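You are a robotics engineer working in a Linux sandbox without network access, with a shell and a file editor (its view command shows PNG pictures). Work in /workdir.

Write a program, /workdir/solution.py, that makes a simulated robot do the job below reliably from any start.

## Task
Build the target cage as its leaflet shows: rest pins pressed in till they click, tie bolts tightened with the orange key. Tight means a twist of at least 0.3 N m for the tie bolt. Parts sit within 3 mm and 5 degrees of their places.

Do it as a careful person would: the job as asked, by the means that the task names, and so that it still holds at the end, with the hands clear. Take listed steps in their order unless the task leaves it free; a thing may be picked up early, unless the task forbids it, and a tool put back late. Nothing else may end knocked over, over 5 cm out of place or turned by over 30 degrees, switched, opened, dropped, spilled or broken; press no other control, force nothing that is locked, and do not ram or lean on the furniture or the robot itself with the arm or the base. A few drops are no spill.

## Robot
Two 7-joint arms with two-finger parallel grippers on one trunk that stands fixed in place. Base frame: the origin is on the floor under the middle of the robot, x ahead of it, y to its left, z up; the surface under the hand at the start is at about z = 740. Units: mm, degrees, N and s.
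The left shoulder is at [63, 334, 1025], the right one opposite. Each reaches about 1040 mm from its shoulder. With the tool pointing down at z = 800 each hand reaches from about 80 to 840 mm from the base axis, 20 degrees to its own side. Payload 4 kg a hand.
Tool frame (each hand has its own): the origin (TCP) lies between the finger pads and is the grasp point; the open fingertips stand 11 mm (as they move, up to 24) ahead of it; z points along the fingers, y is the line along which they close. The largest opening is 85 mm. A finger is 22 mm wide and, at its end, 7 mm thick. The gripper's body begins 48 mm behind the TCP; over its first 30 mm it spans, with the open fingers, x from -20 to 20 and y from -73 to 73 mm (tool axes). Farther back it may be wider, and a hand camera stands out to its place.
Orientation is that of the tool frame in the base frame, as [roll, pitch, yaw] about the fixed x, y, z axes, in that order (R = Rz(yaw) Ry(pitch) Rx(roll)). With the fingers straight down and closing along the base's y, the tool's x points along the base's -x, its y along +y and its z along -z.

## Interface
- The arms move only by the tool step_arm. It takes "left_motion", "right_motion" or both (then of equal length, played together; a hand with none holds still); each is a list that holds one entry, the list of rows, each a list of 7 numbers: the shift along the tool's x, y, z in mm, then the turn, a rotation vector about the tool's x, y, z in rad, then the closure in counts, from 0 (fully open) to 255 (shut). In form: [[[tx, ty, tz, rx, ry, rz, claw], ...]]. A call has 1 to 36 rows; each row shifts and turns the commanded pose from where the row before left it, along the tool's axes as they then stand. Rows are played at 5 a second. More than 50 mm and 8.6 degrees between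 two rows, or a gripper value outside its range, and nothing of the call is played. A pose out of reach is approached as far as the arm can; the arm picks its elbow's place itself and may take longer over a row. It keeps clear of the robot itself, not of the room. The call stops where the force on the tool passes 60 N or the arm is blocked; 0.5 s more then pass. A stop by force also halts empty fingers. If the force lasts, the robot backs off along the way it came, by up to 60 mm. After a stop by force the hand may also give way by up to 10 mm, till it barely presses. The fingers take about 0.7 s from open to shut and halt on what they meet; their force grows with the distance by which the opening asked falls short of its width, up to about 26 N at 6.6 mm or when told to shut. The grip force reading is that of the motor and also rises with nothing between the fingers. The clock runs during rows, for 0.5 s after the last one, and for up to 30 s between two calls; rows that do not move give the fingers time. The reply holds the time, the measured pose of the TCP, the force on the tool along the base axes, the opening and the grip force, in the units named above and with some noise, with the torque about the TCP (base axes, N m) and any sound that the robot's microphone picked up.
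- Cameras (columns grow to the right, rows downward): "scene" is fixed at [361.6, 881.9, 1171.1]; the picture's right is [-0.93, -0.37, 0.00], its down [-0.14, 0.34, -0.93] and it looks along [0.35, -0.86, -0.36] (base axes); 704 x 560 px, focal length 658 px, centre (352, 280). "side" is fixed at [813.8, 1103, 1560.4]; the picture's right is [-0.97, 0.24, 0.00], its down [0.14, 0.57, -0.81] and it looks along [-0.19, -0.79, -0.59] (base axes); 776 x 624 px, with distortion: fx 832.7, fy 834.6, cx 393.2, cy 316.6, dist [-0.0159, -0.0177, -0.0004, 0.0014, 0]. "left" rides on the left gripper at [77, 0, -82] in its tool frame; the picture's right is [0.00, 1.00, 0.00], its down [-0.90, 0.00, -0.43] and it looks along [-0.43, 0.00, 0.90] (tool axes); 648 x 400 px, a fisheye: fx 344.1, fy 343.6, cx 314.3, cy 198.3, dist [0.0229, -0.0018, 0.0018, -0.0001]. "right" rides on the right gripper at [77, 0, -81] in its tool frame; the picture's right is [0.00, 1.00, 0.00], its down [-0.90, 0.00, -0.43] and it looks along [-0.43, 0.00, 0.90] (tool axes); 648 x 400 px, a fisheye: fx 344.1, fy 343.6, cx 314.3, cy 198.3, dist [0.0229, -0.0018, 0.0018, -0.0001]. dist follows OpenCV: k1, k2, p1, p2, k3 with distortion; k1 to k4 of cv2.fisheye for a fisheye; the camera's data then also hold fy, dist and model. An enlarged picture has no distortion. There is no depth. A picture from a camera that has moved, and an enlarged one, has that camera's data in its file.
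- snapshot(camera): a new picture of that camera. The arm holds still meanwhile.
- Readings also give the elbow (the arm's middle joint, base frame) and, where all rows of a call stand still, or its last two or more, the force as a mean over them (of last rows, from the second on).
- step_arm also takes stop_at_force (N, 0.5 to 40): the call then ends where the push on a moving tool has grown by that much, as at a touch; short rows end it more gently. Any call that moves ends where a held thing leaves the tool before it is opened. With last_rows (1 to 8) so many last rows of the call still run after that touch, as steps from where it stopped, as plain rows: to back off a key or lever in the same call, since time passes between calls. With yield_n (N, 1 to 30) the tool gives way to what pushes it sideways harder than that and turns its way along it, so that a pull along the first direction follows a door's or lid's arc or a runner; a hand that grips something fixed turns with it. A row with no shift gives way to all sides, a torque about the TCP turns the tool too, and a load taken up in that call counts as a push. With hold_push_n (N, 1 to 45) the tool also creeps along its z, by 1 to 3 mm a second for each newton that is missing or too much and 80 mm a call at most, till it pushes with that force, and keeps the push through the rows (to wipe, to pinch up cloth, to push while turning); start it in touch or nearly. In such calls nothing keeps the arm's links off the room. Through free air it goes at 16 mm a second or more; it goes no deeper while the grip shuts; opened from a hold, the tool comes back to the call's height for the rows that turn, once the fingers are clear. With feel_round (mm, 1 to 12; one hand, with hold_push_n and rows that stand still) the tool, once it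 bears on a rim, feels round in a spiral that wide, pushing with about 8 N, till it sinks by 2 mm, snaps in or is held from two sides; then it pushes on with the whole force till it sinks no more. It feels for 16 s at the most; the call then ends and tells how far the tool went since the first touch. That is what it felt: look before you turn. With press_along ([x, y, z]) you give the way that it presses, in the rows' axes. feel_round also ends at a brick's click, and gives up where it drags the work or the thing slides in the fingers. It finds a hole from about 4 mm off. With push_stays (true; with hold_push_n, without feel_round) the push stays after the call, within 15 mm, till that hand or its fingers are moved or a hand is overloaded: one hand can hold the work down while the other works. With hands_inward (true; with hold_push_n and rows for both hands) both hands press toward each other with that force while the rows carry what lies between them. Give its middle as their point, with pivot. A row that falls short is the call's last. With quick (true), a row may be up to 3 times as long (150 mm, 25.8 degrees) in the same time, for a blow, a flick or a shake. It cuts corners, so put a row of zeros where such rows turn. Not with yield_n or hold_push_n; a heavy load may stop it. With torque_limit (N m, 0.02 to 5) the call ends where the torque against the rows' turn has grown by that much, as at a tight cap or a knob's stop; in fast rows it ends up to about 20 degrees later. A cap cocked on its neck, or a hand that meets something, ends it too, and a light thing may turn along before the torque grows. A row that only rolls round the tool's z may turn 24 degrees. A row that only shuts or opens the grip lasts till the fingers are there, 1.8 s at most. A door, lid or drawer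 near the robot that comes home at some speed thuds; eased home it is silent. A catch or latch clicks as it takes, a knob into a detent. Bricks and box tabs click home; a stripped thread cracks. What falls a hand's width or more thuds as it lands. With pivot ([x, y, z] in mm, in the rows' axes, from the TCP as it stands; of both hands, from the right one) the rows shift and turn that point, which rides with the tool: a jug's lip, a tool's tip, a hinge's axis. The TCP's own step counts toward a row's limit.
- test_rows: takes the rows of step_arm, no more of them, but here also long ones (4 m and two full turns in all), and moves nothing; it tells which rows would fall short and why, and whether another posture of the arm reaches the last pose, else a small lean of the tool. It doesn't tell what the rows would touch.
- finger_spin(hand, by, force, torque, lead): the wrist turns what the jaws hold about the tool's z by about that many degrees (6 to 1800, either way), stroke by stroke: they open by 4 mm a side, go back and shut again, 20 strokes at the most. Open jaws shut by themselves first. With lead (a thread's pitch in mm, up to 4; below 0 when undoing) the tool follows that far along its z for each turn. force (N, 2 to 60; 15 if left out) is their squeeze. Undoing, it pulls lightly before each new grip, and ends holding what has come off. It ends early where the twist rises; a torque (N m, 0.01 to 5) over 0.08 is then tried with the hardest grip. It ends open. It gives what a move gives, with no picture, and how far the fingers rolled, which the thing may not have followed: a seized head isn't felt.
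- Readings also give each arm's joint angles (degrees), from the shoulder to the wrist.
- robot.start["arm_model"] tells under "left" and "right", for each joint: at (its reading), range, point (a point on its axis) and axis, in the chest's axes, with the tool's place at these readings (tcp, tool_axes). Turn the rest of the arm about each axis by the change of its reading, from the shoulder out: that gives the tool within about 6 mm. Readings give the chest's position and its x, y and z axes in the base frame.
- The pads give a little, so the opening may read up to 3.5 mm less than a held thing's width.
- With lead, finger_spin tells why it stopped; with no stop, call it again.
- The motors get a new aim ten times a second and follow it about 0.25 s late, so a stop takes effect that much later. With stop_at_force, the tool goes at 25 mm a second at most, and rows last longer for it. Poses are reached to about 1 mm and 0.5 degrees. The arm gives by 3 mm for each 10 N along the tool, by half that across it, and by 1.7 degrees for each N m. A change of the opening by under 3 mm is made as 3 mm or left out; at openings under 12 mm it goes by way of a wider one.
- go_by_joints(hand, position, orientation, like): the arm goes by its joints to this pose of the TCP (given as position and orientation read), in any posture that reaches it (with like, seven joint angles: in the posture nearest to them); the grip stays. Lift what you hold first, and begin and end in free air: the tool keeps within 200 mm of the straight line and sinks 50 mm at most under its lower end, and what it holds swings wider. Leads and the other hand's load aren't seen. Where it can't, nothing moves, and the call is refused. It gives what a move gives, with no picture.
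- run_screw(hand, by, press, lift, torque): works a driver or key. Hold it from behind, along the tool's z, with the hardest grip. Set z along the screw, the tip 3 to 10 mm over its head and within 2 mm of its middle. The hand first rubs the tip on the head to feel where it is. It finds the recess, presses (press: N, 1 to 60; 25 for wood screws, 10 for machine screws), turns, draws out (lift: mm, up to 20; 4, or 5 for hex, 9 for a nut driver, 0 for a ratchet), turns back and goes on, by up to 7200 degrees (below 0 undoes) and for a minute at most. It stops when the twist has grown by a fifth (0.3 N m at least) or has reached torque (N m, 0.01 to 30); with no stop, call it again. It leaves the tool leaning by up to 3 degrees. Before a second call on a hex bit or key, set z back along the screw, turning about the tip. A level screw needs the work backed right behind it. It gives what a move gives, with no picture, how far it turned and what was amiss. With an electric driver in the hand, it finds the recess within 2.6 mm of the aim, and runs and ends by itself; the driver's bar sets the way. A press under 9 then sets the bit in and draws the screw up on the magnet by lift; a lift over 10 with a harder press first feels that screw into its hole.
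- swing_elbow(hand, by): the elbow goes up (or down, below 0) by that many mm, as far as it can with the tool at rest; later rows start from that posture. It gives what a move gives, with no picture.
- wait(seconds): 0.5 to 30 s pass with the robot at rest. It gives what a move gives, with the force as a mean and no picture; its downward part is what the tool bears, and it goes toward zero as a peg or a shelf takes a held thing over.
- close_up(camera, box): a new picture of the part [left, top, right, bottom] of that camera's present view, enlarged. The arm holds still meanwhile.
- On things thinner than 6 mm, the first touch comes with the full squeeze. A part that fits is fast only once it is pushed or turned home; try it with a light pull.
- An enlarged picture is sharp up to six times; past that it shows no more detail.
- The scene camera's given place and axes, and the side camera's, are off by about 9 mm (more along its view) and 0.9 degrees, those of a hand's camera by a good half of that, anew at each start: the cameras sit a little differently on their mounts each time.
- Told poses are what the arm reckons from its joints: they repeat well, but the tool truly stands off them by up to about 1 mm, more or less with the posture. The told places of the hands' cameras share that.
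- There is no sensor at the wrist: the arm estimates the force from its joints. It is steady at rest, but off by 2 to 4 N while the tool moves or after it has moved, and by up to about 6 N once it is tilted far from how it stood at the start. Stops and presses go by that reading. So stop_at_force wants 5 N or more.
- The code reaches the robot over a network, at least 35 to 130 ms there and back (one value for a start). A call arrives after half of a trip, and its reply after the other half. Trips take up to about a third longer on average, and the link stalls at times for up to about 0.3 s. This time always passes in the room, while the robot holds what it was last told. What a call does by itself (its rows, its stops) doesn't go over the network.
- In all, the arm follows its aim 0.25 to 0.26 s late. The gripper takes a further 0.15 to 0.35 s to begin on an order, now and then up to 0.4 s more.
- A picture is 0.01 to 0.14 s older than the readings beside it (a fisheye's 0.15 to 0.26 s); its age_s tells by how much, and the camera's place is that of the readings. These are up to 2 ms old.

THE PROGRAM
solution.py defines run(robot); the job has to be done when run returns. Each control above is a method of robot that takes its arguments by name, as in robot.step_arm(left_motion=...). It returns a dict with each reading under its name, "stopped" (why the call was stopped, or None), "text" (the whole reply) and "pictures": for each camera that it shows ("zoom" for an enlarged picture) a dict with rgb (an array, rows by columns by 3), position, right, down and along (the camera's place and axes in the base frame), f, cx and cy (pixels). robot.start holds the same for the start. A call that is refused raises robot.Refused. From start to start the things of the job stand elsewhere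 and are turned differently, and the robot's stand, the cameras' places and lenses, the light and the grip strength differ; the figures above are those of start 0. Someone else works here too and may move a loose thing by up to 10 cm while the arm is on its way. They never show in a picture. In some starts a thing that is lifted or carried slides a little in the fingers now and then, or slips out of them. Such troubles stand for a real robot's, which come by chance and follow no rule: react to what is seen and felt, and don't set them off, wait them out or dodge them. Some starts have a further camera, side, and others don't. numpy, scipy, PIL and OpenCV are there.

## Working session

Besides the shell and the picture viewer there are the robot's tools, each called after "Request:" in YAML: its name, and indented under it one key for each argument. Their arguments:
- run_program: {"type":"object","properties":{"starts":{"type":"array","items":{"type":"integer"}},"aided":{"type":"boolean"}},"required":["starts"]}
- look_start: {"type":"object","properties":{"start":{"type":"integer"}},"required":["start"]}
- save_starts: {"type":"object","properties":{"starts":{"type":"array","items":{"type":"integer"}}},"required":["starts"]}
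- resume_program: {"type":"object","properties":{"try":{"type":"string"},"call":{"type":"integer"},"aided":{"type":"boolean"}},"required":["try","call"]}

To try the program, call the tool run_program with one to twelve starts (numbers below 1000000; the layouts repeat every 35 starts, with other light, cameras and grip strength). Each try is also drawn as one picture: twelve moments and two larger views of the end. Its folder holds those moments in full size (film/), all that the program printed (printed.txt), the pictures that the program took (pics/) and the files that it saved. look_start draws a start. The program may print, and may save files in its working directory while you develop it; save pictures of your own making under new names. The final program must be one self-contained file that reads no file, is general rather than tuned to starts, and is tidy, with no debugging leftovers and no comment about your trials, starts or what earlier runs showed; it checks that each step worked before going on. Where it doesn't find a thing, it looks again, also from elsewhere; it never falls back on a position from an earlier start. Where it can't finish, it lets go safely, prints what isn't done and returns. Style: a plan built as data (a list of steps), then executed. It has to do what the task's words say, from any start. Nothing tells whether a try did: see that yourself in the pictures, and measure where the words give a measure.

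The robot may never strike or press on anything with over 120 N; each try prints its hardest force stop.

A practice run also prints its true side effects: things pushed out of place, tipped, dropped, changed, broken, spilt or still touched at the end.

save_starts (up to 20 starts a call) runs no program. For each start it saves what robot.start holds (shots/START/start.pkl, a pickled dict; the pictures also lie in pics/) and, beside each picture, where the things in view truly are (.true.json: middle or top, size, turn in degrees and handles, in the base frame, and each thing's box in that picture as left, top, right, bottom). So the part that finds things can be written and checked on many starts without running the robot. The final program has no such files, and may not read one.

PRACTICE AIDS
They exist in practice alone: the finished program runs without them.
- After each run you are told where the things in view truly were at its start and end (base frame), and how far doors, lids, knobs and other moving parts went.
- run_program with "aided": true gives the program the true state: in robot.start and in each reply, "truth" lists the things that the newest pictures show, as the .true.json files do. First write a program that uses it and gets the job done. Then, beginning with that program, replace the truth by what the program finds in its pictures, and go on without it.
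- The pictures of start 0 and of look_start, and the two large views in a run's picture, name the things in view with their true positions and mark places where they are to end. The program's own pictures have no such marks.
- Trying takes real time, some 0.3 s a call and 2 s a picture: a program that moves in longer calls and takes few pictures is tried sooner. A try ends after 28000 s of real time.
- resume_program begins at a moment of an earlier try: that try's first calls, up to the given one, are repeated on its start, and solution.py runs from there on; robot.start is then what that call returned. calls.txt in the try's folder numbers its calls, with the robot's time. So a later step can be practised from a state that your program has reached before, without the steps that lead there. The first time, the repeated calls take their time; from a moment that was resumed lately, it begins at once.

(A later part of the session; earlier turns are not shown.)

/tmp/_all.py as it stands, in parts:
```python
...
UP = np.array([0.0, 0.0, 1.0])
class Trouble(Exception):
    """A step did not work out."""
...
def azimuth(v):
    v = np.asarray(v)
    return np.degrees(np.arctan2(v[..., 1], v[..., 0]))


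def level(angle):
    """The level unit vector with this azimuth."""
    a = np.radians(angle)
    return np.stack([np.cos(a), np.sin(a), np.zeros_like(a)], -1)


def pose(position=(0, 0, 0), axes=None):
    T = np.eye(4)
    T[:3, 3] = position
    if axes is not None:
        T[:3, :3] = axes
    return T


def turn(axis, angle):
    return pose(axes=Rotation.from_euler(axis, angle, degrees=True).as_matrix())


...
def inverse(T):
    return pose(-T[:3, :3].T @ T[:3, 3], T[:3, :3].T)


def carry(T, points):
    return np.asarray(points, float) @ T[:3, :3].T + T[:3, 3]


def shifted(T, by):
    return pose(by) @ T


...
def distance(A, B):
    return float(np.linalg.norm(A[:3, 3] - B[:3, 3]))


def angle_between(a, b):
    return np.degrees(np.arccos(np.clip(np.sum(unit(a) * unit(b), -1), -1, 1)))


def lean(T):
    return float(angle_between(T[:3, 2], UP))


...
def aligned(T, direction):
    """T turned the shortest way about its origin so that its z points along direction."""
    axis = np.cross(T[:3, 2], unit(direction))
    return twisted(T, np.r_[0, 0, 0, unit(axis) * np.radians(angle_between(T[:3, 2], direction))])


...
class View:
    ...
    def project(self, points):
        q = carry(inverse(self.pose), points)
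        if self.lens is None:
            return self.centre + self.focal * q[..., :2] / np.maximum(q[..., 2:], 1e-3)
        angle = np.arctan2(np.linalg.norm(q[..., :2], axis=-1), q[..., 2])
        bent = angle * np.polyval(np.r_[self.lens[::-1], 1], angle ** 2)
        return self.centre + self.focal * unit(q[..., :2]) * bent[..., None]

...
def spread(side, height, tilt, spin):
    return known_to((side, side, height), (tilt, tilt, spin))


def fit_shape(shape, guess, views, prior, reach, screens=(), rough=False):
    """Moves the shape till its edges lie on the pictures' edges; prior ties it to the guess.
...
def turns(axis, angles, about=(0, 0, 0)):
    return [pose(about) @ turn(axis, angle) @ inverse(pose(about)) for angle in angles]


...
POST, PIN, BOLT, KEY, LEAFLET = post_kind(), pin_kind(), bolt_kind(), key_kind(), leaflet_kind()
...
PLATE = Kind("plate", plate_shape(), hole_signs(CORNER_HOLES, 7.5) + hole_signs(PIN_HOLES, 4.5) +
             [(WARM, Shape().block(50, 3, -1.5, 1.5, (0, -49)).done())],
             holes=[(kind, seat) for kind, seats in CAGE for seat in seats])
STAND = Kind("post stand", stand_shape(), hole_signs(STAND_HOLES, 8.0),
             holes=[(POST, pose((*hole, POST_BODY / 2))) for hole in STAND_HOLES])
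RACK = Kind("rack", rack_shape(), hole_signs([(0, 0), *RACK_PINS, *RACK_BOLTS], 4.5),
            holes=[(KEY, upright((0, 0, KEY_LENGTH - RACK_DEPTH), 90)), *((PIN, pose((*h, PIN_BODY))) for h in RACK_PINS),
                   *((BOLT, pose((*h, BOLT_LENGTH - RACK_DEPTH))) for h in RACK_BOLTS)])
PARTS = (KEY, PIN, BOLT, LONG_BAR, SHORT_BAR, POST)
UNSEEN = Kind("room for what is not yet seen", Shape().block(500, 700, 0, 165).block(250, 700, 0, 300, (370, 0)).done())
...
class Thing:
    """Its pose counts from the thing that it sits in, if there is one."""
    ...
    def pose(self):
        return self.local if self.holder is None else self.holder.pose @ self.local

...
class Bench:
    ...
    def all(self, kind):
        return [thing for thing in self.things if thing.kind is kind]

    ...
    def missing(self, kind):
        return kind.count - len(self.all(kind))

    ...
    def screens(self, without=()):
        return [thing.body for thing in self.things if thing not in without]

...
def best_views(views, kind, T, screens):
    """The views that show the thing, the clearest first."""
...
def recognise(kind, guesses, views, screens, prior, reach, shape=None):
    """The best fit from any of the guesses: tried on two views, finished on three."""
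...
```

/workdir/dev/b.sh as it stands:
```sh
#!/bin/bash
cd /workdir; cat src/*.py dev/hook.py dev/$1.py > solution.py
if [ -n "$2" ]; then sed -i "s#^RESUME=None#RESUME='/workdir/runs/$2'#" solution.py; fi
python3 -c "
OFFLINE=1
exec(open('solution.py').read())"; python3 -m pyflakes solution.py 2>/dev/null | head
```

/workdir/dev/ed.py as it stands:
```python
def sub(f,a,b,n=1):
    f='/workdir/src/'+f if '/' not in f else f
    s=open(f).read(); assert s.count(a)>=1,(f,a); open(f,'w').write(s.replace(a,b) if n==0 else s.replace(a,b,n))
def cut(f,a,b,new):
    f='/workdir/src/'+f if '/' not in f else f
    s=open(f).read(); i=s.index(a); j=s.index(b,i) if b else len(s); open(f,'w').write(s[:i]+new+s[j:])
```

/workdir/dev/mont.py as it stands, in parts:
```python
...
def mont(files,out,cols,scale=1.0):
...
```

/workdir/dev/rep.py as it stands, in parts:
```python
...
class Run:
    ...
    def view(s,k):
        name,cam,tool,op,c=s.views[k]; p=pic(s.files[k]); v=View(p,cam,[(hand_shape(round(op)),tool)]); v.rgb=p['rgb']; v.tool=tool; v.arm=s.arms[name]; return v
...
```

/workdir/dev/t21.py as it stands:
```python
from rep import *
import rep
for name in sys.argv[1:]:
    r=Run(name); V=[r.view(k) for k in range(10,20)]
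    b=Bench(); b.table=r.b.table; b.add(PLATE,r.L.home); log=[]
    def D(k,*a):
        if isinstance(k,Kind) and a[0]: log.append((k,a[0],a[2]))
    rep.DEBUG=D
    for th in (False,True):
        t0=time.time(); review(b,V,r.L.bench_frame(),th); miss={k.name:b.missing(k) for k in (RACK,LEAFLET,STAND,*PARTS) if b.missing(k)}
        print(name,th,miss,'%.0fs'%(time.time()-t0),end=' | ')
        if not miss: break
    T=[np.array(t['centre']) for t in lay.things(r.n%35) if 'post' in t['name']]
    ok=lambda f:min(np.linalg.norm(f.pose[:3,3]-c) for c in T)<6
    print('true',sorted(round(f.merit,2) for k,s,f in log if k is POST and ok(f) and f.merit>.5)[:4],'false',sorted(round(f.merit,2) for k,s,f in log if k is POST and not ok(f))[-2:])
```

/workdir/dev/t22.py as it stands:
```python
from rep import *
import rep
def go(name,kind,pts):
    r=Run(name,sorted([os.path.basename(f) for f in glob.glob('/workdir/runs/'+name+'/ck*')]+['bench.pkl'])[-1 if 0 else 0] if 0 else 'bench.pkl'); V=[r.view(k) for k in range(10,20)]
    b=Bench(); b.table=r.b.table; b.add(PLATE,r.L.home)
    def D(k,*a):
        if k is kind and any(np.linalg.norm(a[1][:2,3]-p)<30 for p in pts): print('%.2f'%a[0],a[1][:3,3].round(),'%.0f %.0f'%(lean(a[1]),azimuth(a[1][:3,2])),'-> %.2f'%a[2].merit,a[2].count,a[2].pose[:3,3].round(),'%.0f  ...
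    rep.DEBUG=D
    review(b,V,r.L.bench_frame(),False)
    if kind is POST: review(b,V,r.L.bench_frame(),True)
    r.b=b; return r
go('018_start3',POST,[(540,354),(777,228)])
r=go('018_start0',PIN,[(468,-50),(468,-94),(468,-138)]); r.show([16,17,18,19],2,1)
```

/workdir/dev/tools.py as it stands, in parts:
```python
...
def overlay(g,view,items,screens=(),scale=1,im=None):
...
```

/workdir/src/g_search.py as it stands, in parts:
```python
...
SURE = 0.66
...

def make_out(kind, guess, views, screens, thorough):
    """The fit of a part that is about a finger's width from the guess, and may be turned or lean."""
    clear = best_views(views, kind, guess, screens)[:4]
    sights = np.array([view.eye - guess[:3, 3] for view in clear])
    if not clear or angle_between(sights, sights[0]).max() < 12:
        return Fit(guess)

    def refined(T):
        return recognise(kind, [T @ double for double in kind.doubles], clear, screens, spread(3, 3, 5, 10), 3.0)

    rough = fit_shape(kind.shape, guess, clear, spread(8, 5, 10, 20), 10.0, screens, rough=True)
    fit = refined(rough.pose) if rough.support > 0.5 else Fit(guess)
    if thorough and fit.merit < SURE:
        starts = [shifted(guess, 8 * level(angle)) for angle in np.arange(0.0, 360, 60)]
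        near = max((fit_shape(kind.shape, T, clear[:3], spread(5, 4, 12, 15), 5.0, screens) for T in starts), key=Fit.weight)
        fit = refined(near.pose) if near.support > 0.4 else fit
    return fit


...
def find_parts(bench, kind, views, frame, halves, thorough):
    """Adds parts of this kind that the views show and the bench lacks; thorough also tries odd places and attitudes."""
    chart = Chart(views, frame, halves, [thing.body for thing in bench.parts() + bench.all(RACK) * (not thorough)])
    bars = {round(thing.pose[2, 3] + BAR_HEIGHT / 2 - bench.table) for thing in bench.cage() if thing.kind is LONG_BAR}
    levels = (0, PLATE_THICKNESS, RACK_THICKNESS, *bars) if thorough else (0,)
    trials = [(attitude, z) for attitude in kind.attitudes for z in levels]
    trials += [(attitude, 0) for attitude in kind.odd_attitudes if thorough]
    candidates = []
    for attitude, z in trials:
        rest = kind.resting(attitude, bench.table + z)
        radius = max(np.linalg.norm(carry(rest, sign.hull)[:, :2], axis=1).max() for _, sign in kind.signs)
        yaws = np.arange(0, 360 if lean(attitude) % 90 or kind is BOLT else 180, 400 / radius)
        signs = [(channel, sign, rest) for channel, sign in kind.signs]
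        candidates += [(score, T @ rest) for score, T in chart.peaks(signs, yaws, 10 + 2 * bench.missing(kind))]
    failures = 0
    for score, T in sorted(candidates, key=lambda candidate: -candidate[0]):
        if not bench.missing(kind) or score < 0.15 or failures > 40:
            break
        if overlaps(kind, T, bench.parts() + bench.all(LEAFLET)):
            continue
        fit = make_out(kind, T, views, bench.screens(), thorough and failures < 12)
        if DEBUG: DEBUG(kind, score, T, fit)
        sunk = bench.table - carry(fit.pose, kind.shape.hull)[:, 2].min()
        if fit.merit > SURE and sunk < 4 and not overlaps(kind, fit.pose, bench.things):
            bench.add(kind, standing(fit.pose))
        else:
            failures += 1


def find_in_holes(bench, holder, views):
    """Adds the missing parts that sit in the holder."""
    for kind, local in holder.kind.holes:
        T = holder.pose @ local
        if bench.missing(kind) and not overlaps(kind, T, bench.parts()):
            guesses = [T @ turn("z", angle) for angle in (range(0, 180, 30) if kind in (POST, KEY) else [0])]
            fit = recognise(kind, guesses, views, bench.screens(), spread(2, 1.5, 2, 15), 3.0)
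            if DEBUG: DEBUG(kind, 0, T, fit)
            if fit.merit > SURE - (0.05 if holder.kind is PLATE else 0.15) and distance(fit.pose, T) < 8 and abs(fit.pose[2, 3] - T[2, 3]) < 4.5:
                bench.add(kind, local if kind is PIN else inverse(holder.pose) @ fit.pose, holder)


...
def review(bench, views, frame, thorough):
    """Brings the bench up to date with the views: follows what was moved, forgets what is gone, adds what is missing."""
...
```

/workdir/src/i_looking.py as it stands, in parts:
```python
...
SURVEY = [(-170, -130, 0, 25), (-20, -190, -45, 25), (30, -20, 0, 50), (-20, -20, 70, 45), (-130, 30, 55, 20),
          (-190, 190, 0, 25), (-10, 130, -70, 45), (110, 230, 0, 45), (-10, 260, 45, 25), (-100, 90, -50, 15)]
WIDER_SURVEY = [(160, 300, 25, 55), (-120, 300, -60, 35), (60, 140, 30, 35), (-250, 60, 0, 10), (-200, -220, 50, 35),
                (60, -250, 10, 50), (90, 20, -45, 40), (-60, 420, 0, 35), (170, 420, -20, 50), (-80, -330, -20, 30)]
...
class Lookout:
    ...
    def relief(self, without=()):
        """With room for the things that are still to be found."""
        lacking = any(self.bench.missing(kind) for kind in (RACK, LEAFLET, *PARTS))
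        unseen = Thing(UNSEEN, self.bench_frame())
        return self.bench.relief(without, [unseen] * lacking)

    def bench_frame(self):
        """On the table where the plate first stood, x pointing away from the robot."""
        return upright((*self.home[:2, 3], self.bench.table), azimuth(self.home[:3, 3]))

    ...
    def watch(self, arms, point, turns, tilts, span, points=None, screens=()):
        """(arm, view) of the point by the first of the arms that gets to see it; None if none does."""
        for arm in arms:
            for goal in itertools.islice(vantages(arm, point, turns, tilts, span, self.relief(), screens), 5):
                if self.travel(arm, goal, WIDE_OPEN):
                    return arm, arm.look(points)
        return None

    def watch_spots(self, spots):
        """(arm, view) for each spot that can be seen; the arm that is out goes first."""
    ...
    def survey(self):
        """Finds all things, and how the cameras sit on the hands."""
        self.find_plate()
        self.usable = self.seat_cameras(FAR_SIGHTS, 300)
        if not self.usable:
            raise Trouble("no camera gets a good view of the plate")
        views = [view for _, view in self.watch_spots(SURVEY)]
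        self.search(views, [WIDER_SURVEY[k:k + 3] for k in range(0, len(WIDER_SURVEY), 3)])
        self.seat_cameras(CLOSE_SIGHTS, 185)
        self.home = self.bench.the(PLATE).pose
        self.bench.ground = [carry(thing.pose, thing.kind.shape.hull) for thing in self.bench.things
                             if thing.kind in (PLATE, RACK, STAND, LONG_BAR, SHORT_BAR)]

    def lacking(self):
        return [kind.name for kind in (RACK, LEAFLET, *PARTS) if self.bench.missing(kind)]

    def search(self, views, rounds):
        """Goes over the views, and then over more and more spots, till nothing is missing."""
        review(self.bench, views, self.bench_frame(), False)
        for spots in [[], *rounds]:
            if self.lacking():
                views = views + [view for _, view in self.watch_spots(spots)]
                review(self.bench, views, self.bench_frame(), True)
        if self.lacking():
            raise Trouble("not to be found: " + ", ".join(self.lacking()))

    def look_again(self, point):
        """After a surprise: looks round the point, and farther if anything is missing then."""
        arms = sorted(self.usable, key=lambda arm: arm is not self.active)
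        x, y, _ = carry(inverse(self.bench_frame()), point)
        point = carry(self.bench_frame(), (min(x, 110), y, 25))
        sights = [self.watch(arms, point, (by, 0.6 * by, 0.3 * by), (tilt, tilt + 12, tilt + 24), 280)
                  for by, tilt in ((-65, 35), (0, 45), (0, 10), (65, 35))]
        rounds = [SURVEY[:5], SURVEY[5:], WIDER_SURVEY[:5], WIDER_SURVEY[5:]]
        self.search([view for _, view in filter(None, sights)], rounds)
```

View /workdir/v/a.png

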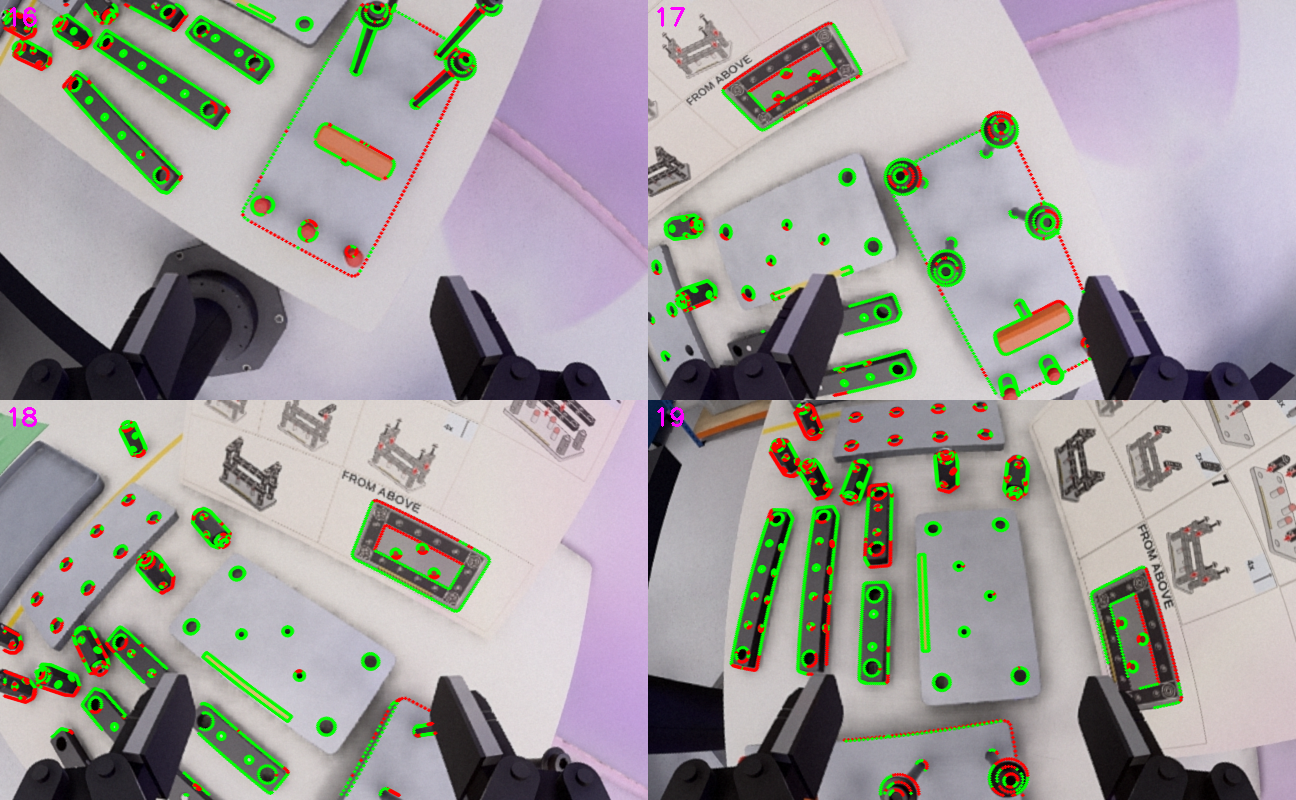

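```bash
cd /workdir/dev; cat > t23.py <<'E'
from rep import *
r=Run('018_start3'); V=[r.view(k) for k in range(10,20)]; b=r.b
for c,az in (((540,354,760),92),((777,228,760),0)):
    sc=b.screens([t for t in b.things if distance(t.pose,pose(c))<10])
    T=aligned(pose(c),level(az)*.9+UP*.44); cl=best_views(V,POST,T,sc)
    print([V.index(v) for v in cl],[ (round(float(azimuth(v.eye-T[:3,3]))),round(float(angle_between(v.eye-T[:3,3],UP)))) for v in cl])
    f=recognise(POST,[T@d for d in POST.doubles],cl[:4],sc,spread(3,3,5,10),3.); print('true',f.merit,f.count,f.pose[:3,3],lean(f.pose),azimuth(f.pose[:3,2]))
    T=f.pose
    for d in ((0,0,0),(4,0,0),(8,0,0),(12,0,0),(0,6,0),(0,-6,0),(-6,0,0)):
        G=shifted(T,d)@turn('z',15)
        ro=fit_shape(POST.shape,G,cl[:4],spread(8,5,10,20),10.,sc,rough=True); fi=fit_shape(POST.shape,G,cl[:3],spread(5,4,12,15),5.,sc); f2=fit_shape(POST.shape,G,cl[:3],spread(8,4,12,15),9.,sc)
        print(d,'rough %.2f %.1f'%(ro.support,distance(ro.pose,T)),'fine %.2f %d %.1f'%(fi.support,fi.count,distance(fi.pose,T)),'wide %.2f %d %.1f'%(f2.support,f2.count,distance(f2.pose,T)))
E
python3 t23.py
```

```text
[4, 1, 5, 0, 9, 6, 8, 2] [(-31, 20), (-98, 21), (-74, 36), (-86, 41), (-72, 54), (-94, 55), (-75, 52), (-72, 32)]
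true 0.825143678157863 440 [541.04 353.57 759.42] 63.286248208417426 95.83990427270084
(0, 0, 0) rough 0.61 0.9 fine 0.77 445 0.2 wide 0.77 444 0.2
(4, 0, 0) rough 0.62 0.9 fine 0.78 448 0.2 wide 0.77 444 0.2
(8, 0, 0) rough 0.54 6.9 fine 0.31 171 8.7 wide 0.31 169 8.8
(12, 0, 0) rough 0.50 8.9 fine 0.28 154 10.7 wide 0.28 154 10.3
(0, 6, 0) rough 0.61 1.2 fine 0.66 393 1.0 wide 0.77 444 0.2
(0, -6, 0) rough 0.62 0.8 fine 0.40 208 6.6 wide 0.77 442 0.1
(-6, 0, 0) rough 0.60 1.2 fine 0.77 441 0.2 wide 0.77 441 0.2
[3, 4, 2, 9, 5, 8, 7] [(132, 19), (154, 26), (-163, 31), (-111, 43), (-151, 32), (-120, 43), (-109, 48)]
true 0.8336293260535532 497 [778.52 228.2  760.47] 63.16198364988076 0.26425032388676584
(0, 0, 0) rough 0.68 1.0 fine 0.82 495 0.3 wide 0.82 495 0.3
(4, 0, 0) rough 0.68 0.9 fine 0.83 510 0.3 wide 0.82 494 0.3
(8, 0, 0) rough 0.69 0.8 fine 0.35 197 6.7 wide 0.82 514 0.2
(12, 0, 0) rough 0.52 7.1 fine 0.26 130 12.1 wide 0.31 159 10.0
(0, 6, 0) rough 0.71 1.2 fine 0.83 495 0.4 wide 0.82 496 0.4
(0, -6, 0) rough 0.69 1.0 fine 0.57 324 1.3 wide 0.82 496 0.3
(-6, 0, 0) rough 0.68 1.1 fine 0.39 201 6.5 wide 0.82 496 0.4
```

```bash
cd /workdir/dev; cat > p.py <<'E'
from ed import *
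sub('g_search.py','thorough and failures < 12)','thorough)')
sub('g_search.py','shifted(guess, 8 * level(angle))','shifted(guess, 10 * level(angle))')
sub('g_search.py','clear[:3], spread(5, 4, 12, 15), 5.0, screens)','clear[:2], spread(8, 4, 12, 15), 8.0, screens)')
cut('i_looking.py','    def lacking(self):','','''    def lacking(self):
        return [kind for kind in (RACK, LEAFLET, *PARTS) if self.bench.missing(kind)]

    def search(self, views, spots, point=None):
        """Goes over the views, and then over more and more of the spots, till nothing is missing.

        The spots near the point come first; without one, those near where the missing thing belongs.
        """
        review(self.bench, views, self.bench_frame(), False)
        if self.lacking():
            review(self.bench, views, self.bench_frame(), True)
        while self.lacking() and spots:
            keepers = [thing for thing in self.bench.all(RACK) + self.bench.all(STAND) if self.lacking()[0] in dict(thing.kind.holes)]
            near = point if point is not None else (keepers[0].pose if keepers else self.home)[:3, 3]
            near = carry(inverse(self.bench_frame()), near)[:2]
            spots = sorted(spots, key=lambda spot: np.linalg.norm(spot[:2] - near))
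            views, spots = views + [view for _, view in self.watch_spots(spots[:4])], spots[4:]
            review(self.bench, views, self.bench_frame(), True)
        if self.lacking():
            raise Trouble("not to be found: " + ", ".join(kind.name for kind in self.lacking()))

    def look_again(self, point):
        """After a surprise: looks round the point, and farther if anything is missing then."""
        arms = sorted(self.usable, key=lambda arm: arm is not self.active)
        x, y, _ = carry(inverse(self.bench_frame()), point)
        point = carry(self.bench_frame(), (min(x, 110), y, 25))
        sights = [self.watch(arms, point, (by, 0.6 * by, 0.3 * by), (tilt, tilt + 12, tilt + 24), 280)
                  for by, tilt in ((-65, 35), (0, 45), (0, 10), (65, 35))]
        self.search([view for _, view in filter(None, sights)], SURVEY + WIDER_SURVEY, point)
''')
sub('i_looking.py','self.search(views, [WIDER_SURVEY[k:k + 3] for k in range(0, len(WIDER_SURVEY), 3)])','self.search(views, WIDER_SURVEY)')
sub('i_looking.py','''        lacking = any(self.bench.missing(kind) for kind in (RACK, LEAFLET, *PARTS))
        unseen = Thing(UNSEEN, self.bench_frame())
        return self.bench.relief(without, [unseen] * lacking)''','''        return self.bench.relief(without, [Thing(UNSEEN, self.bench_frame())] * bool(self.lacking()))''')
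sub('g_search.py','''            if fit.merit > SURE - (0.05 if holder.kind is PLATE else 0.15) and distance''','''            merit = max(fit.merit, fit.mark_support * (kind is PIN and fit.count > 40))
            if merit > SURE - (0.05 if holder.kind is PLATE else 0.15) and distance''')
E
python3 p.py; sed -i 's/round(f.merit,2)/float(round(f.merit,2))/g' t21.py;  python3 t21.py 018_start3 018_start0 | grep -v review
```

```text
018_start3 True {'post': 1} 31s | true [0.76, 0.79, 0.79, 0.84] false [0.39, 0.4]
018_start0 True {'rest pin': 1} 20s | true [0.76, 0.82, 0.83, 0.84] false [0.18, 0.39]
```

```bash
cd /workdir/dev; sed -i "s/a\[2\].merit,a\[2\].count/a[2].merit,'k%.2f'%a[2].mark_support,a[2].count/" t22.py; python3 t22.py | tail -22; cat > t24.py <<'E'
from rep import *
r=Run('018_start0','ck118.pkl'); p=sorted(r.b.all(PIN),key=lambda t:t.pose[1,3])[0]; V=[r.view(k) for k in range(10,20)]; sc=r.b.screens([p])
ims=[]
for v in best_views(V,PIN,p.pose,sc):
    f=fit_shape(PIN.shape,p.pose,[v],spread(2,1.5,2,15),3.,sc); print(V.index(v),f.merit,f.mark_support,f.count)
    u=(v.project(p.pose[:3,3])*8).astype(int); im=overlay(v,[(PIN.shape,f.pose)],sc,8); im=np.pad(im,((200,200),(200,200),(0,0))); ims.append(im[u[1]:u[1]+400,u[0]:u[0]+400])
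mont(ims,'/workdir/v/a.png',4,.8)
E
python3 t24.py
```

```text
0.39 [544. 345. 751.] 90 -10 -> 0.00 k0.00 0 [544. 345. 751.] 90 -10
0.36 [768. 227. 751.] 90 150 -> 0.00 k0.00 0 [768. 227. 751.] 90 150
0.34 [554. 371. 759.] 66 -90 -> 0.00 k0.00 0 [554. 371. 759.] 66 -90
0.33 [546. 375. 751.] 90 -131 -> 0.00 k0.00 0 [546. 375. 751.] 90 -131
0.27 [552. 341. 769.] 0 0 -> 0.00 k0.00 0 [552. 341. 769.] 0 0
0.24 [552. 371. 769.] 0 0 -> 0.00 k0.00 0 [552. 371. 769.] 0 0
0.47 [550. 361. 751.] 90 -90 -> 0.26 k0.19 121 [549. 360. 751.] 93 -94
0.47 [783. 234. 751.] 90 -144 -> 0.00 k0.00 0 [783. 234. 751.] 90 -144
0.46 [776. 228. 765.] 90 16 -> 0.47 k0.64 149 [776. 228. 763.] 87 4
0.46 [548. 356. 765.] 90 -117 -> 0.00 k0.00 0 [548. 356. 765.] 90 -117
0.40 [553. 356. 755.] 78 96 -> 0.79 k0.96 412 [541. 354. 758.] 69 96
0.39 [791. 227. 765.] 90 123 -> 0.00 k0.00 0 [791. 227. 765.] 90 123
0.39 [549. 346. 781.] 90 -90 -> 0.00 k0.00 0 [549. 346. 781.] 90 -90
0.37 [553. 356. 773.] 66 -90 -> 0.00 k0.00 0 [553. 356. 773.] 66 -90
0.36 [555. 366. 763.] 50 -75 -> 0.31 k0.30 109 [553. 361. 764.] 49 -85
0.36 [768. 227. 751.] 90 150 -> 0.00 k0.00 0 [768. 227. 751.] 90 150
0.34 [554. 371. 759.] 66 -90 -> 0.23 k0.16 82 [549. 361. 757.] 69 -96
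[  39|  41|t222|c114|v29] review 10 True {'post': 1}
0.00 [ 467. -139.  803.] 0 0 -> 0.47 k0.40 73 [ 466. -138.  803.] 0 81
0.00 [466. -95. 803.] 0 0 -> 0.65 k0.66 196 [465. -95. 802.] 1 -18
0.00 [465. -51. 803.] 0 0 -> 0.91 k0.87 277 [465. -51. 804.] 1 -164
[  58|  59|t478|c315|v72] review 10 False {'rest pin': 1}
6 1.0 1.0 48
1 0.04271428571428571 0.10714285714285714 12
7 0.9397550479973519 0.8947368421052632 51
```

View /workdir/v/a.png

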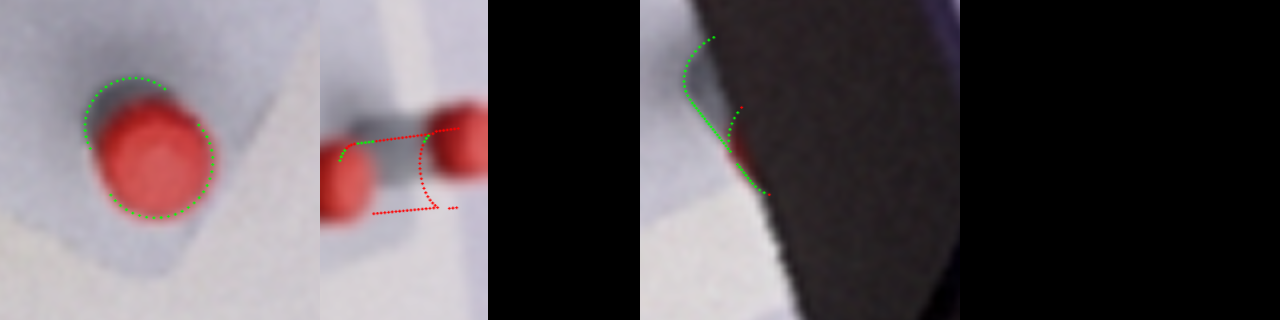

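```bash
cd /workdir/dev; cat > p.py <<'E'
from ed import *
sub('g_search.py','''        starts = [shifted(guess, 10 * level(angle)) for angle in np.arange(0.0, 360, 60)]
''','''        starts = [shifted(guess, 10 * level(angle)) for angle in np.arange(0.0, 360, 60)]
        starts += [guess @ tip for axis in "xy" for tip in turns(axis, (-22, 22), kind.signs[0][1].hull.mean(0))]
''')
sub('g_search.py','''            merit = max(fit.merit, fit.mark_support * (kind is PIN and fit.count > 40))
            if merit > SURE''','''            if fit.merit > SURE''')
E
python3 p.py; python3 t21.py 018_start3 | grep -v review; cd ..; dev/b.sh e9; sed -i 's/^MAXT=2/MAXT=3/' dev/e9.py dev/hook.py; cat dev/e9.py; grep -n "^MAXT" dev/*.py; dev/b.sh e9
```

```text
018_start3 True {} 25s | true [0.76, 0.79, 0.79, 0.84] false [0.4, 0.47]
def run(robot):
    robot=_Spy(robot)
    b=restore(RESUME,robot,Fitter) if RESUME else Fitter(robot)
    if RESUME: _ST['troubles']=0
    try:
        if not RESUME: b.survey()
        execute(b,make_plan(b))
        b.withdraw()
    except Trouble as t: say('GIVE UP',t,loud=True)
    finally: dump(b,'bench.pkl'); say('end',loud=True)
RESUME=None
MAXT=3
dev/e9.py:12:MAXT=3
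```

Request:
run_program:
  starts: [1,24,3,42]
  aided: true

```text
start 1: the program ran to its end; ended at 379 s after 295 calls; force stops 0; side effects: none; picture: runs/019_start1/film.png
truly, at the start (base frame, mm): cage base plate middle [715.0, 14.0, 747.0], turned -90.0 degrees; hexagon post middle [561.0, 127.0, 770.0], turned -83.0 degrees; hexagon post middle [560.0, 16.0, 770.0], turned 142.0 degrees; hexagon post middle [477.0, 246.0, 770.0], turned 73.0 degrees; hexagon post middle [419.0, -66.0, 770.0], turned 8.0 degrees; hexagon post middle [539.0, 295.0, 770.0], turned -53.0 degrees; hexagon post middle [831.0, 260.0, 770.0], turned 93.0 degrees; hexagon post middle [485.0, 293.0, 770.0], turned 73.0 degrees; hexagon post middle [438.0, 158.0, 770.0], turned 154.0 degrees; long cage bar middle [460.0, 20.0, 748.0], turned -90.0 degrees; short cage bar middle [459.0, -156.0, 748.0], turned -81.0 degrees; long cage bar middle [512.0, 55.0, 748.0], turned -92.0 degrees; short cage bar middle [627.0, 48.0, 748.0], turned -85.0 degrees; tie bolt middle [687.0, -197.0, 814.0], turned -90.0 degrees; tie bolt middle [687.0, -261.0, 814.0], turned -90.0 degrees; tie bolt middle [747.0, -197.0, 814.0], turned -90.0 degrees
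truly, at the end (base frame, mm): cage base plate middle [712.0, 15.0, 747.0], turned -89.0 degrees; hexagon post middle [561.0, 127.0, 770.0], turned -83.0 degrees; hexagon post middle [560.0, 16.0, 770.0], turned 142.0 degrees; hexagon post middle [477.0, 246.0, 770.0], turned 73.0 degrees; hexagon post middle [419.0, -66.0, 770.0], turned 8.0 degrees; hexagon post middle [539.0, 295.0, 770.0], turned -53.0 degrees; hexagon post middle [831.0, 260.0, 770.0], turned 93.0 degrees; hexagon post middle [485.0, 293.0, 770.0], turned 73.0 degrees; hexagon post middle [438.0, 158.0, 770.0], turned 154.0 degrees; long cage bar middle [460.0, 20.0, 748.0], turned -90.0 degrees; short cage bar middle [459.0, -156.0, 748.0], turned -81.0 degrees; long cage bar middle [512.0, 55.0, 748.0], turned -92.0 degrees; short cage bar middle [627.0, 48.0, 748.0], turned -85.0 degrees; tie bolt middle [687.0, -197.0, 814.0], turned -90.0 degrees; tie bolt middle [687.0, -261.0, 814.0], turned -90.0 degrees; tie bolt middle [747.0, -197.0, 814.0], turned -90.0 degrees
leaflet step 2: rest pin 3 of 3: the rest pin is not where it was put
leaflet step 2: rest pin 3 of 3: the rest pin is not where it was put
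leaflet step 2: rest pin 3 of 3: the rest pin is not where it was put
leaflet step 2: rest pin 3 of 3: there is no way to bring a rest pin to its seat
[ 619|  62|t379|c295|v73] GIVE UP dev stop
[ 619|  62|t379|c295|v73] end

start 24: the program ran to its end; ended at 480 s after 384 calls; force stops 0; side effects: none; picture: runs/019_start24/film.png
truly, at the start (base frame, mm): cage base plate middle [711.0, 55.0, 747.0], turned -89.0 degrees; hexagon post middle [622.0, 187.0, 770.0], turned -6.0 degrees; hexagon post middle [690.0, 188.0, 770.0], turned -179.0 degrees; hexagon post middle [529.0, 335.0, 770.0], turned 134.0 degrees; hexagon post middle [846.0, 358.0, 770.0], turned 135.0 degrees; hexagon post middle [842.0, 258.0, 751.0], turned -72.0 degrees; hexagon post middle [817.0, -28.0, 770.0], turned 16.0 degrees; hexagon post middle [756.0, 180.0, 756.0], turned -1.0 degrees; hexagon post middle [684.0, 352.0, 751.0], turned -37.0 degrees; long cage bar middle [511.0, 44.0, 748.0], turned -91.0 degrees; short cage bar middle [626.0, 2.0, 748.0], turned -90.0 degrees; long cage bar middle [569.0, 23.0, 748.0], turned -81.0 degrees; short cage bar middle [504.0, 205.0, 748.0], turned 2.0 degrees; tie bolt middle [651.0, -121.0, 814.0], turned -87.0 degrees; tie bolt middle [655.0, -185.0, 814.0], turned -87.0 degrees; tie bolt middle [711.0, -117.0, 814.0], turned -87.0 degrees
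truly, at the end (base frame, mm): cage base plate middle [711.0, 55.0, 747.0], turned -89.0 degrees; hexagon post middle [674.0, 134.0, 776.0], turned 31.0 degrees; hexagon post middle [748.0, -24.0, 776.0], turned 91.0 degrees; hexagon post middle [746.0, 136.0, 776.0], turned 150.0 degrees; hexagon post middle [676.0, -26.0, 776.0], turned 31.0 degrees; hexagon post middle [842.0, 258.0, 751.0], turned -72.0 degrees; hexagon post middle [746.0, 135.0, 837.0], turned 31.0 degrees; hexagon post middle [756.0, 180.0, 756.0], turned -1.0 degrees; hexagon post middle [684.0, 352.0, 751.0], turned -37.0 degrees; long cage bar middle [675.0, 54.0, 807.0], turned -89.0 degrees; short cage bar middle [626.0, 2.0, 748.0], turned -90.0 degrees; long cage bar middle [747.0, 56.0, 807.0], turned -89.0 degrees; short cage bar middle [504.0, 205.0, 748.0], turned 2.0 degrees; tie bolt middle [651.0, -121.0, 814.0], turned -87.0 degrees; tie bolt middle [655.0, -185.0, 814.0], turned -87.0 degrees; tie bolt middle [711.0, -117.0, 814.0], turned -87.0 degrees
leaflet step 5: post 1 of 4: the right arm did not get through: it fell short
leaflet step 5: post 2 of 4: the post is not where it was
leaflet step 5: post 2 of 4: there is no way to bring a post to its seat
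leaflet step 5: post 2 of 4: there is no way to bring a post to its seat
[ 764|  62|t480|c384|v92] GIVE UP dev stop
[ 764|  62|t480|c384|v92] end

start 3: the program ran to its end; ended at 618 s after 633 calls; force stops 0; side effects: none; picture: runs/019_start3/film.png
truly, at the start (base frame, mm): cage base plate middle [693.0, 63.0, 747.0], turned -85.0 degrees; hexagon post middle [480.0, 272.0, 770.0], turned -131.0 degrees; hexagon post middle [436.0, -65.0, 770.0], turned 34.0 degrees; hexagon post middle [666.0, 199.0, 770.0], turned -88.0 degrees; hexagon post middle [524.0, 180.0, 770.0], turned 128.0 degrees; hexagon post middle [467.0, 213.0, 770.0], turned 169.0 degrees; hexagon post middle [777.0, 228.0, 760.0], turned -90.0 degrees; hexagon post middle [540.0, 354.0, 760.0], turned -32.0 degrees; hexagon post middle [799.0, 367.0, 770.0], turned 95.0 degrees; long cage bar middle [459.0, 78.0, 748.0], turned -89.0 degrees; short cage bar middle [579.0, -19.0, 748.0], turned -101.0 degrees; long cage bar middle [526.0, 34.0, 748.0], turned -87.0 degrees; short cage bar middle [577.0, 98.0, 748.0], turned -95.0 degrees; tie bolt middle [644.0, -126.0, 814.0], turned -83.0 degrees; tie bolt middle [652.0, -190.0, 814.0], turned -83.0 degrees; tie bolt middle [704.0, -119.0, 814.0], turned -83.0 degrees
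truly, at the end (base frame, mm): cage base plate middle [692.0, 63.0, 747.0], turned -85.0 degrees; hexagon post middle [664.0, -20.0, 776.0], turned 156.0 degrees; hexagon post middle [648.0, 139.0, 776.0], turned 36.0 degrees; hexagon post middle [735.0, -13.0, 776.0], turned -84.0 degrees; hexagon post middle [720.0, 146.0, 776.0], turned 155.0 degrees; hexagon post middle [720.0, 147.0, 837.0], turned 154.0 degrees; hexagon post middle [777.0, 228.0, 760.0], turned -90.0 degrees; hexagon post middle [648.0, 140.0, 837.0], turned 156.0 degrees; hexagon post middle [735.0, -12.0, 837.0], turned 36.0 degrees; long cage bar middle [728.0, 67.0, 807.0], turned 95.0 degrees; short cage bar middle [494.0, -15.0, 748.0], turned -120.0 degrees; long cage bar middle [656.0, 60.0, 807.0], turned -85.0 degrees; short cage bar middle [577.0, 98.0, 748.0], turned -95.0 degrees; tie bolt middle [644.0, -126.0, 814.0], turned -83.0 degrees; tie bolt middle [652.0, -190.0, 814.0], turned -83.0 degrees; tie bolt middle [704.0, -119.0, 814.0], turned -83.0 degrees
leaflet step 3: post 4 of 4: something is in the way of the fingers at the post
leaflet step 4: long bar 2 of 2: the long bar can't be brought to its place as it sits in the fingers
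leaflet step 5: post 4 of 4: the short bar is not where it was put
leaflet step 5: post 4 of 4: there is no way to bring a post to its seat
[1121| 126|t618|c633|v106] GIVE UP dev stop
[1121| 126|t618|c633|v106] end

start 42: the program ran to its end; ended at 647 s after 817 calls; force stops 0; side effects: none; picture: runs/019_start42/film.png
truly, at the start (base frame, mm): cage base plate middle [567.0, -38.0, 747.0], turned -89.0 degrees; hexagon post middle [406.0, 222.0, 770.0], turned 4.0 degrees; hexagon post middle [637.0, 97.0, 770.0], turned -26.0 degrees; hexagon post middle [391.0, 104.0, 770.0], turned -167.0 degrees; hexagon post middle [332.0, 162.0, 770.0], turned 140.0 degrees; hexagon post middle [548.0, 241.0, 770.0], turned -174.0 degrees; hexagon post middle [451.0, 250.0, 770.0], turned -85.0 degrees; hexagon post middle [392.0, 177.0, 770.0], turned 146.0 degrees; hexagon post middle [688.0, 236.0, 770.0], turned -65.0 degrees; long cage bar middle [359.0, -24.0, 748.0], turned -99.0 degrees; short cage bar middle [476.0, -98.0, 748.0], turned -90.0 degrees; long cage bar middle [429.0, -30.0, 748.0], turned -86.0 degrees; short cage bar middle [481.0, 39.0, 748.0], turned -91.0 degrees; tie bolt middle [533.0, -195.0, 814.0], turned -86.0 degrees; tie bolt middle [537.0, -259.0, 814.0], turned -86.0 degrees; tie bolt middle [593.0, -191.0, 814.0], turned -86.0 degrees
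truly, at the end (base frame, mm): cage base plate middle [567.0, -38.0, 747.0], turned -89.0 degrees; hexagon post middle [603.0, -118.0, 837.0], turned -90.0 degrees; hexagon post middle [531.0, -118.0, 776.0], turned 31.0 degrees; hexagon post middle [529.0, 42.0, 776.0], turned 151.0 degrees; hexagon post middle [529.0, 41.0, 837.0], turned 150.0 degrees; hexagon post middle [603.0, -118.0, 776.0], turned 151.0 degrees; hexagon post middle [601.0, 42.0, 837.0], turned -90.0 degrees; hexagon post middle [531.0, -119.0, 837.0], turned 151.0 degrees; hexagon post middle [601.0, 42.0, 776.0], turned -90.0 degrees; long cage bar middle [602.0, -38.0, 807.0], turned -89.0 degrees; short cage bar middle [476.0, -98.0, 748.0], turned -90.0 degrees; long cage bar middle [530.0, -39.0, 807.0], turned -89.0 degrees; short cage bar middle [566.0, -119.0, 868.0], turned 1.0 degrees; tie bolt middle [533.0, -195.0, 814.0], turned -86.0 degrees; tie bolt middle [537.0, -259.0, 814.0], turned -86.0 degrees; tie bolt middle [593.0, -191.0, 814.0], turned -86.0 degrees
leaflet step 2: rest pin 1 of 3: the long bar can't be brought to its place as it sits in the fingers
leaflet step 6: short bar 2 of 2: there is no way to bring a short bar to its seat
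leaflet step 6: short bar 2 of 2: there is no way to bring a short bar to its seat
leaflet step 6: short bar 2 of 2: there is no way to bring a short bar to its seat
[1088|  85|t647|c817|v120] GIVE UP dev stop
[1088|  85|t647|c817|v120] end
```

```bash
cd /workdir; cat > dev/lg.sh <<'E'
#!/bin/bash
# lg.sh RUN from to  (robot seconds)
cut -c1-230 runs/$1/log.txt | grep -v test_rows | sed 's/^\[ *[0-9]*| *[0-9]*|/[/; s/, / /g; s/leaflet step //' | awk -v a=${2:-0} -v b=${3:-99999} '{t=substr($1,3)+0; if(t>=a&&t<=b)print}'
E
chmod +x dev/lg.sh; dev/lg.sh 019_start1 120 300 | grep -v "holder plate 0.[89]"
```

```text
[t122|c88|v25] seat left [0.2 -0.1 0.4] [-0.03 -0.0 -0.13] plate [713.9 15.0 752.5] -90.5 0.03 off [-0.7 1.7 -1.5] [0.6 0.6 0.2]
[t122|c88|v25] STEP 2: rest pin 1 of 3
[t126|c92|v26] take rest pin left 20.0 0.69 63 [0.03 0.62 0.06 -0.1 -0.65 6.71]
[t132|c95|v26] grip 14.7 [-0.2 0.79 -0.08]
[t137|c99|v27] load rest pin 0.92 73 [3.72 0.16 -3.06 -0.04 -0.84 -0.02]
[t141|c102|v28] lower (0 0) 10.0 9.92 9.92 [0.56 -0.14] [-3.7 0.4 0.3] 
[t144|c104|v28] lower (1.2 0) 10.0 8.82 8.82 [0.22 -0.23] [-2.5 -1.4 -1.0] 
[t147|c106|v28] lower (-1.2 0) 10.0 12.92 12.92 [0.09 -0.65] [-2.6 -0.5 0.1] 
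[t150|c108|v28] lower (0 1.2) 10.0 7.82 7.82 [-0.15 -1.28] [-1.2 -0.8 0.5] 
[t154|c110|v28] lower (0 -1.2) 10.0 7.92 7.92 [0.87 0.99] [0.6 -1.1 0.7] 
[t156|c113|v29] load rest pin 0.95 76 [-1.63 -0.04 1.12 0.22 2.61 0.07]
[t156|c114|v30] holder plate 1.0 190 [-0.24 0.27 -0.03] -90.43 0.01 | err [-0.9 1.6 0.4] -90.0 0
[t163|c117|v30]   ! step_arm snap None
[t163|c117|v30] lower (0 0) 10.0 6.22 0.52 [1.25 -0.72] [-4.6 -0.5 12.2] snap
[t167|c122|v32] holder plate 1.0 237 [-0.22 0.22 0.02] -90.42 0.01 | err [-1.1 1.8 0.4] -90.0 0
[t167|c122|v32] inspect rest pin 0.74 64 [0.01 0.22 0.08 -0.35 -0.11 0.33] | err [15.0 1.8 19.0] -90.0 0
[t167|c122|v32] STEP 2: rest pin 2 of 3
[t172|c126|v33] take rest pin left 20.0 0.65 55 [-0.36 1.12 0.08 -0.73 -0.5 14.14]
[t172|c126|v33] STEP 2: rest pin 2 of 3
[t174|c130|v34] take rest pin left 20.0 0.66 51 [0.72 -0.32 0.05 -0.51 -0.03 -7.08]
[t180|c133|v34] grip 14.5 [-0.51 -0.32 -0.15]
[t185|c137|v35] load rest pin 0.81 55 [3.82 0.79 -3.92 -0.21 -0.79 -0.08]
[t185|c138|v36] holder plate 1.0 293 [-0.16 -0.14 -0.02] -90.41 0.02 | err [-1.2 1.7 0.4] -90.0 0
[t190|c140|v36] lower (0 0) 10.0 8.82 8.82 [0.21 -0.86] [0.7 -1.3 0.4] 
[t193|c142|v36] lower (1.2 0) 10.0 9.62 9.62 [0.27 0.15] [-3.0 -0.5 -1.0] 
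[t196|c144|v36] lower (-1.2 0) 10.0 13.82 13.82 [0.34 0.23] [-0.6 -1.5 -1.3] 
[t198|c146|v36] lower (0 1.2) 10.0 13.52 13.52 [0.6 0.41] [-3.1 -0.5 0.0] 
[t202|c148|v36] lower (0 -1.2) 10.0 8.52 8.52 [1.52 0.07] [-1.0 0.5 -0.1] 
[t205|c151|v37] load rest pin 0.87 67 [-0.09 0.42 0.02 0.05 0.35 0.02]
[t205|c152|v38] holder plate 1.0 260 [-2.33 0.26 0.09] -89.07 0.01 | err [-0.6 2.0 0.5] -89.0 0
[t208|c154|v38] lower (0 0) 10.0 9.11 9.11 [0.05 -0.63] [-0.5 -1.1 0.6] 
[t211|c156|v38] lower (1.2 0) 10.0 13.21 13.21 [0.4 -0.25] [-1.5 1.0 -0.9] 
[t214|c158|v38] lower (-1.2 0) 10.0 13.51 13.51 [0.5 -1.11] [-1.0 1.1 -2.4] 
[t217|c160|v38] lower (0 1.2) 10.0 13.21 13.21 [-0.23 0.12] [-3.1 0.2 -0.9] 
[t220|c162|v38] lower (0 -1.2) 10.0 13.21 13.21 [0.03 -0.38] [-3.6 -1.3 0.1] 
[t222|c165|v39] load rest pin 0.9 70 [-1.49 -0.03 1.74 0.14 -0.59 0.05]
[t222|c166|v40] holder plate 1.0 300 [0.12 0.05 -0.02] -89.07 0.03 | err [-0.5 1.0 0.4] -89.0 0
[t229|c169|v40]   ! step_arm snap None
[t229|c169|v40] lower (0 0) 10.0 5.63 0.63 [1.06 -1.06] [-3.9 -1.6 10.8] snap
[t233|c174|v42] holder plate 1.0 294 [0.02 0.05 -0.08] -89.04 0.03 | err [-0.4 1.1 0.3] -89.0 0
[t233|c174|v42] inspect rest pin 0.75 56 [-0.26 0.26 0.1 -0.59 -0.76 -0.2]
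[t233|c174|v42] STEP 2: rest pin 3 of 3
[t238|c178|v43] take rest pin left 25.0 0.8 44 [0.04 1.18 0.08 -0.99 -0.29 14.0]
[t238|c178|v43] STEP 2: rest pin 3 of 3
[t240|c182|v44] take rest pin left 25.0 0.83 42 [-0.24 -0.08 0.03 -0.82 -0.54 -0.02]
[t246|c185|v44] grip 14.7 [-0.14 -0.23 0.31]
[t251|c189|v45] load rest pin 0.79 71 [-4.21 0.23 4.76 -0.05 6.08 -0.02]
[t254|c192|v47] load rest pin 0.79 75 [0.06 0.14 0.08 -0.05 -0.08 -0.02]
[t263|c198|v48] lower (0 0) 10.0 -0.09 -6.49 [2.75 0.02] [-5.5 4.5 20.4] 
[t267|c203|v50] inspect rest pin 0.53 42 [0.99 0.38 -0.09 -0.11 -0.18 0.18]
[t267|c203|v50] TROUBLE the rest pin is not where it was put
[t281|c218|v54] check post [832.45 260.37 767.28] 0.34 0.11
[t281|c218|v54] review 4 False {'rest pin': 1}
[t281|c218|v54] review 4 True {}
[t281|c218|v54] STEP 2: rest pin 3 of 3
[t295|c222|v55] take rest pin left 20.0 0.81 67 [-1.45 -0.48 0.15 0.25 -0.46 -6.84]
```

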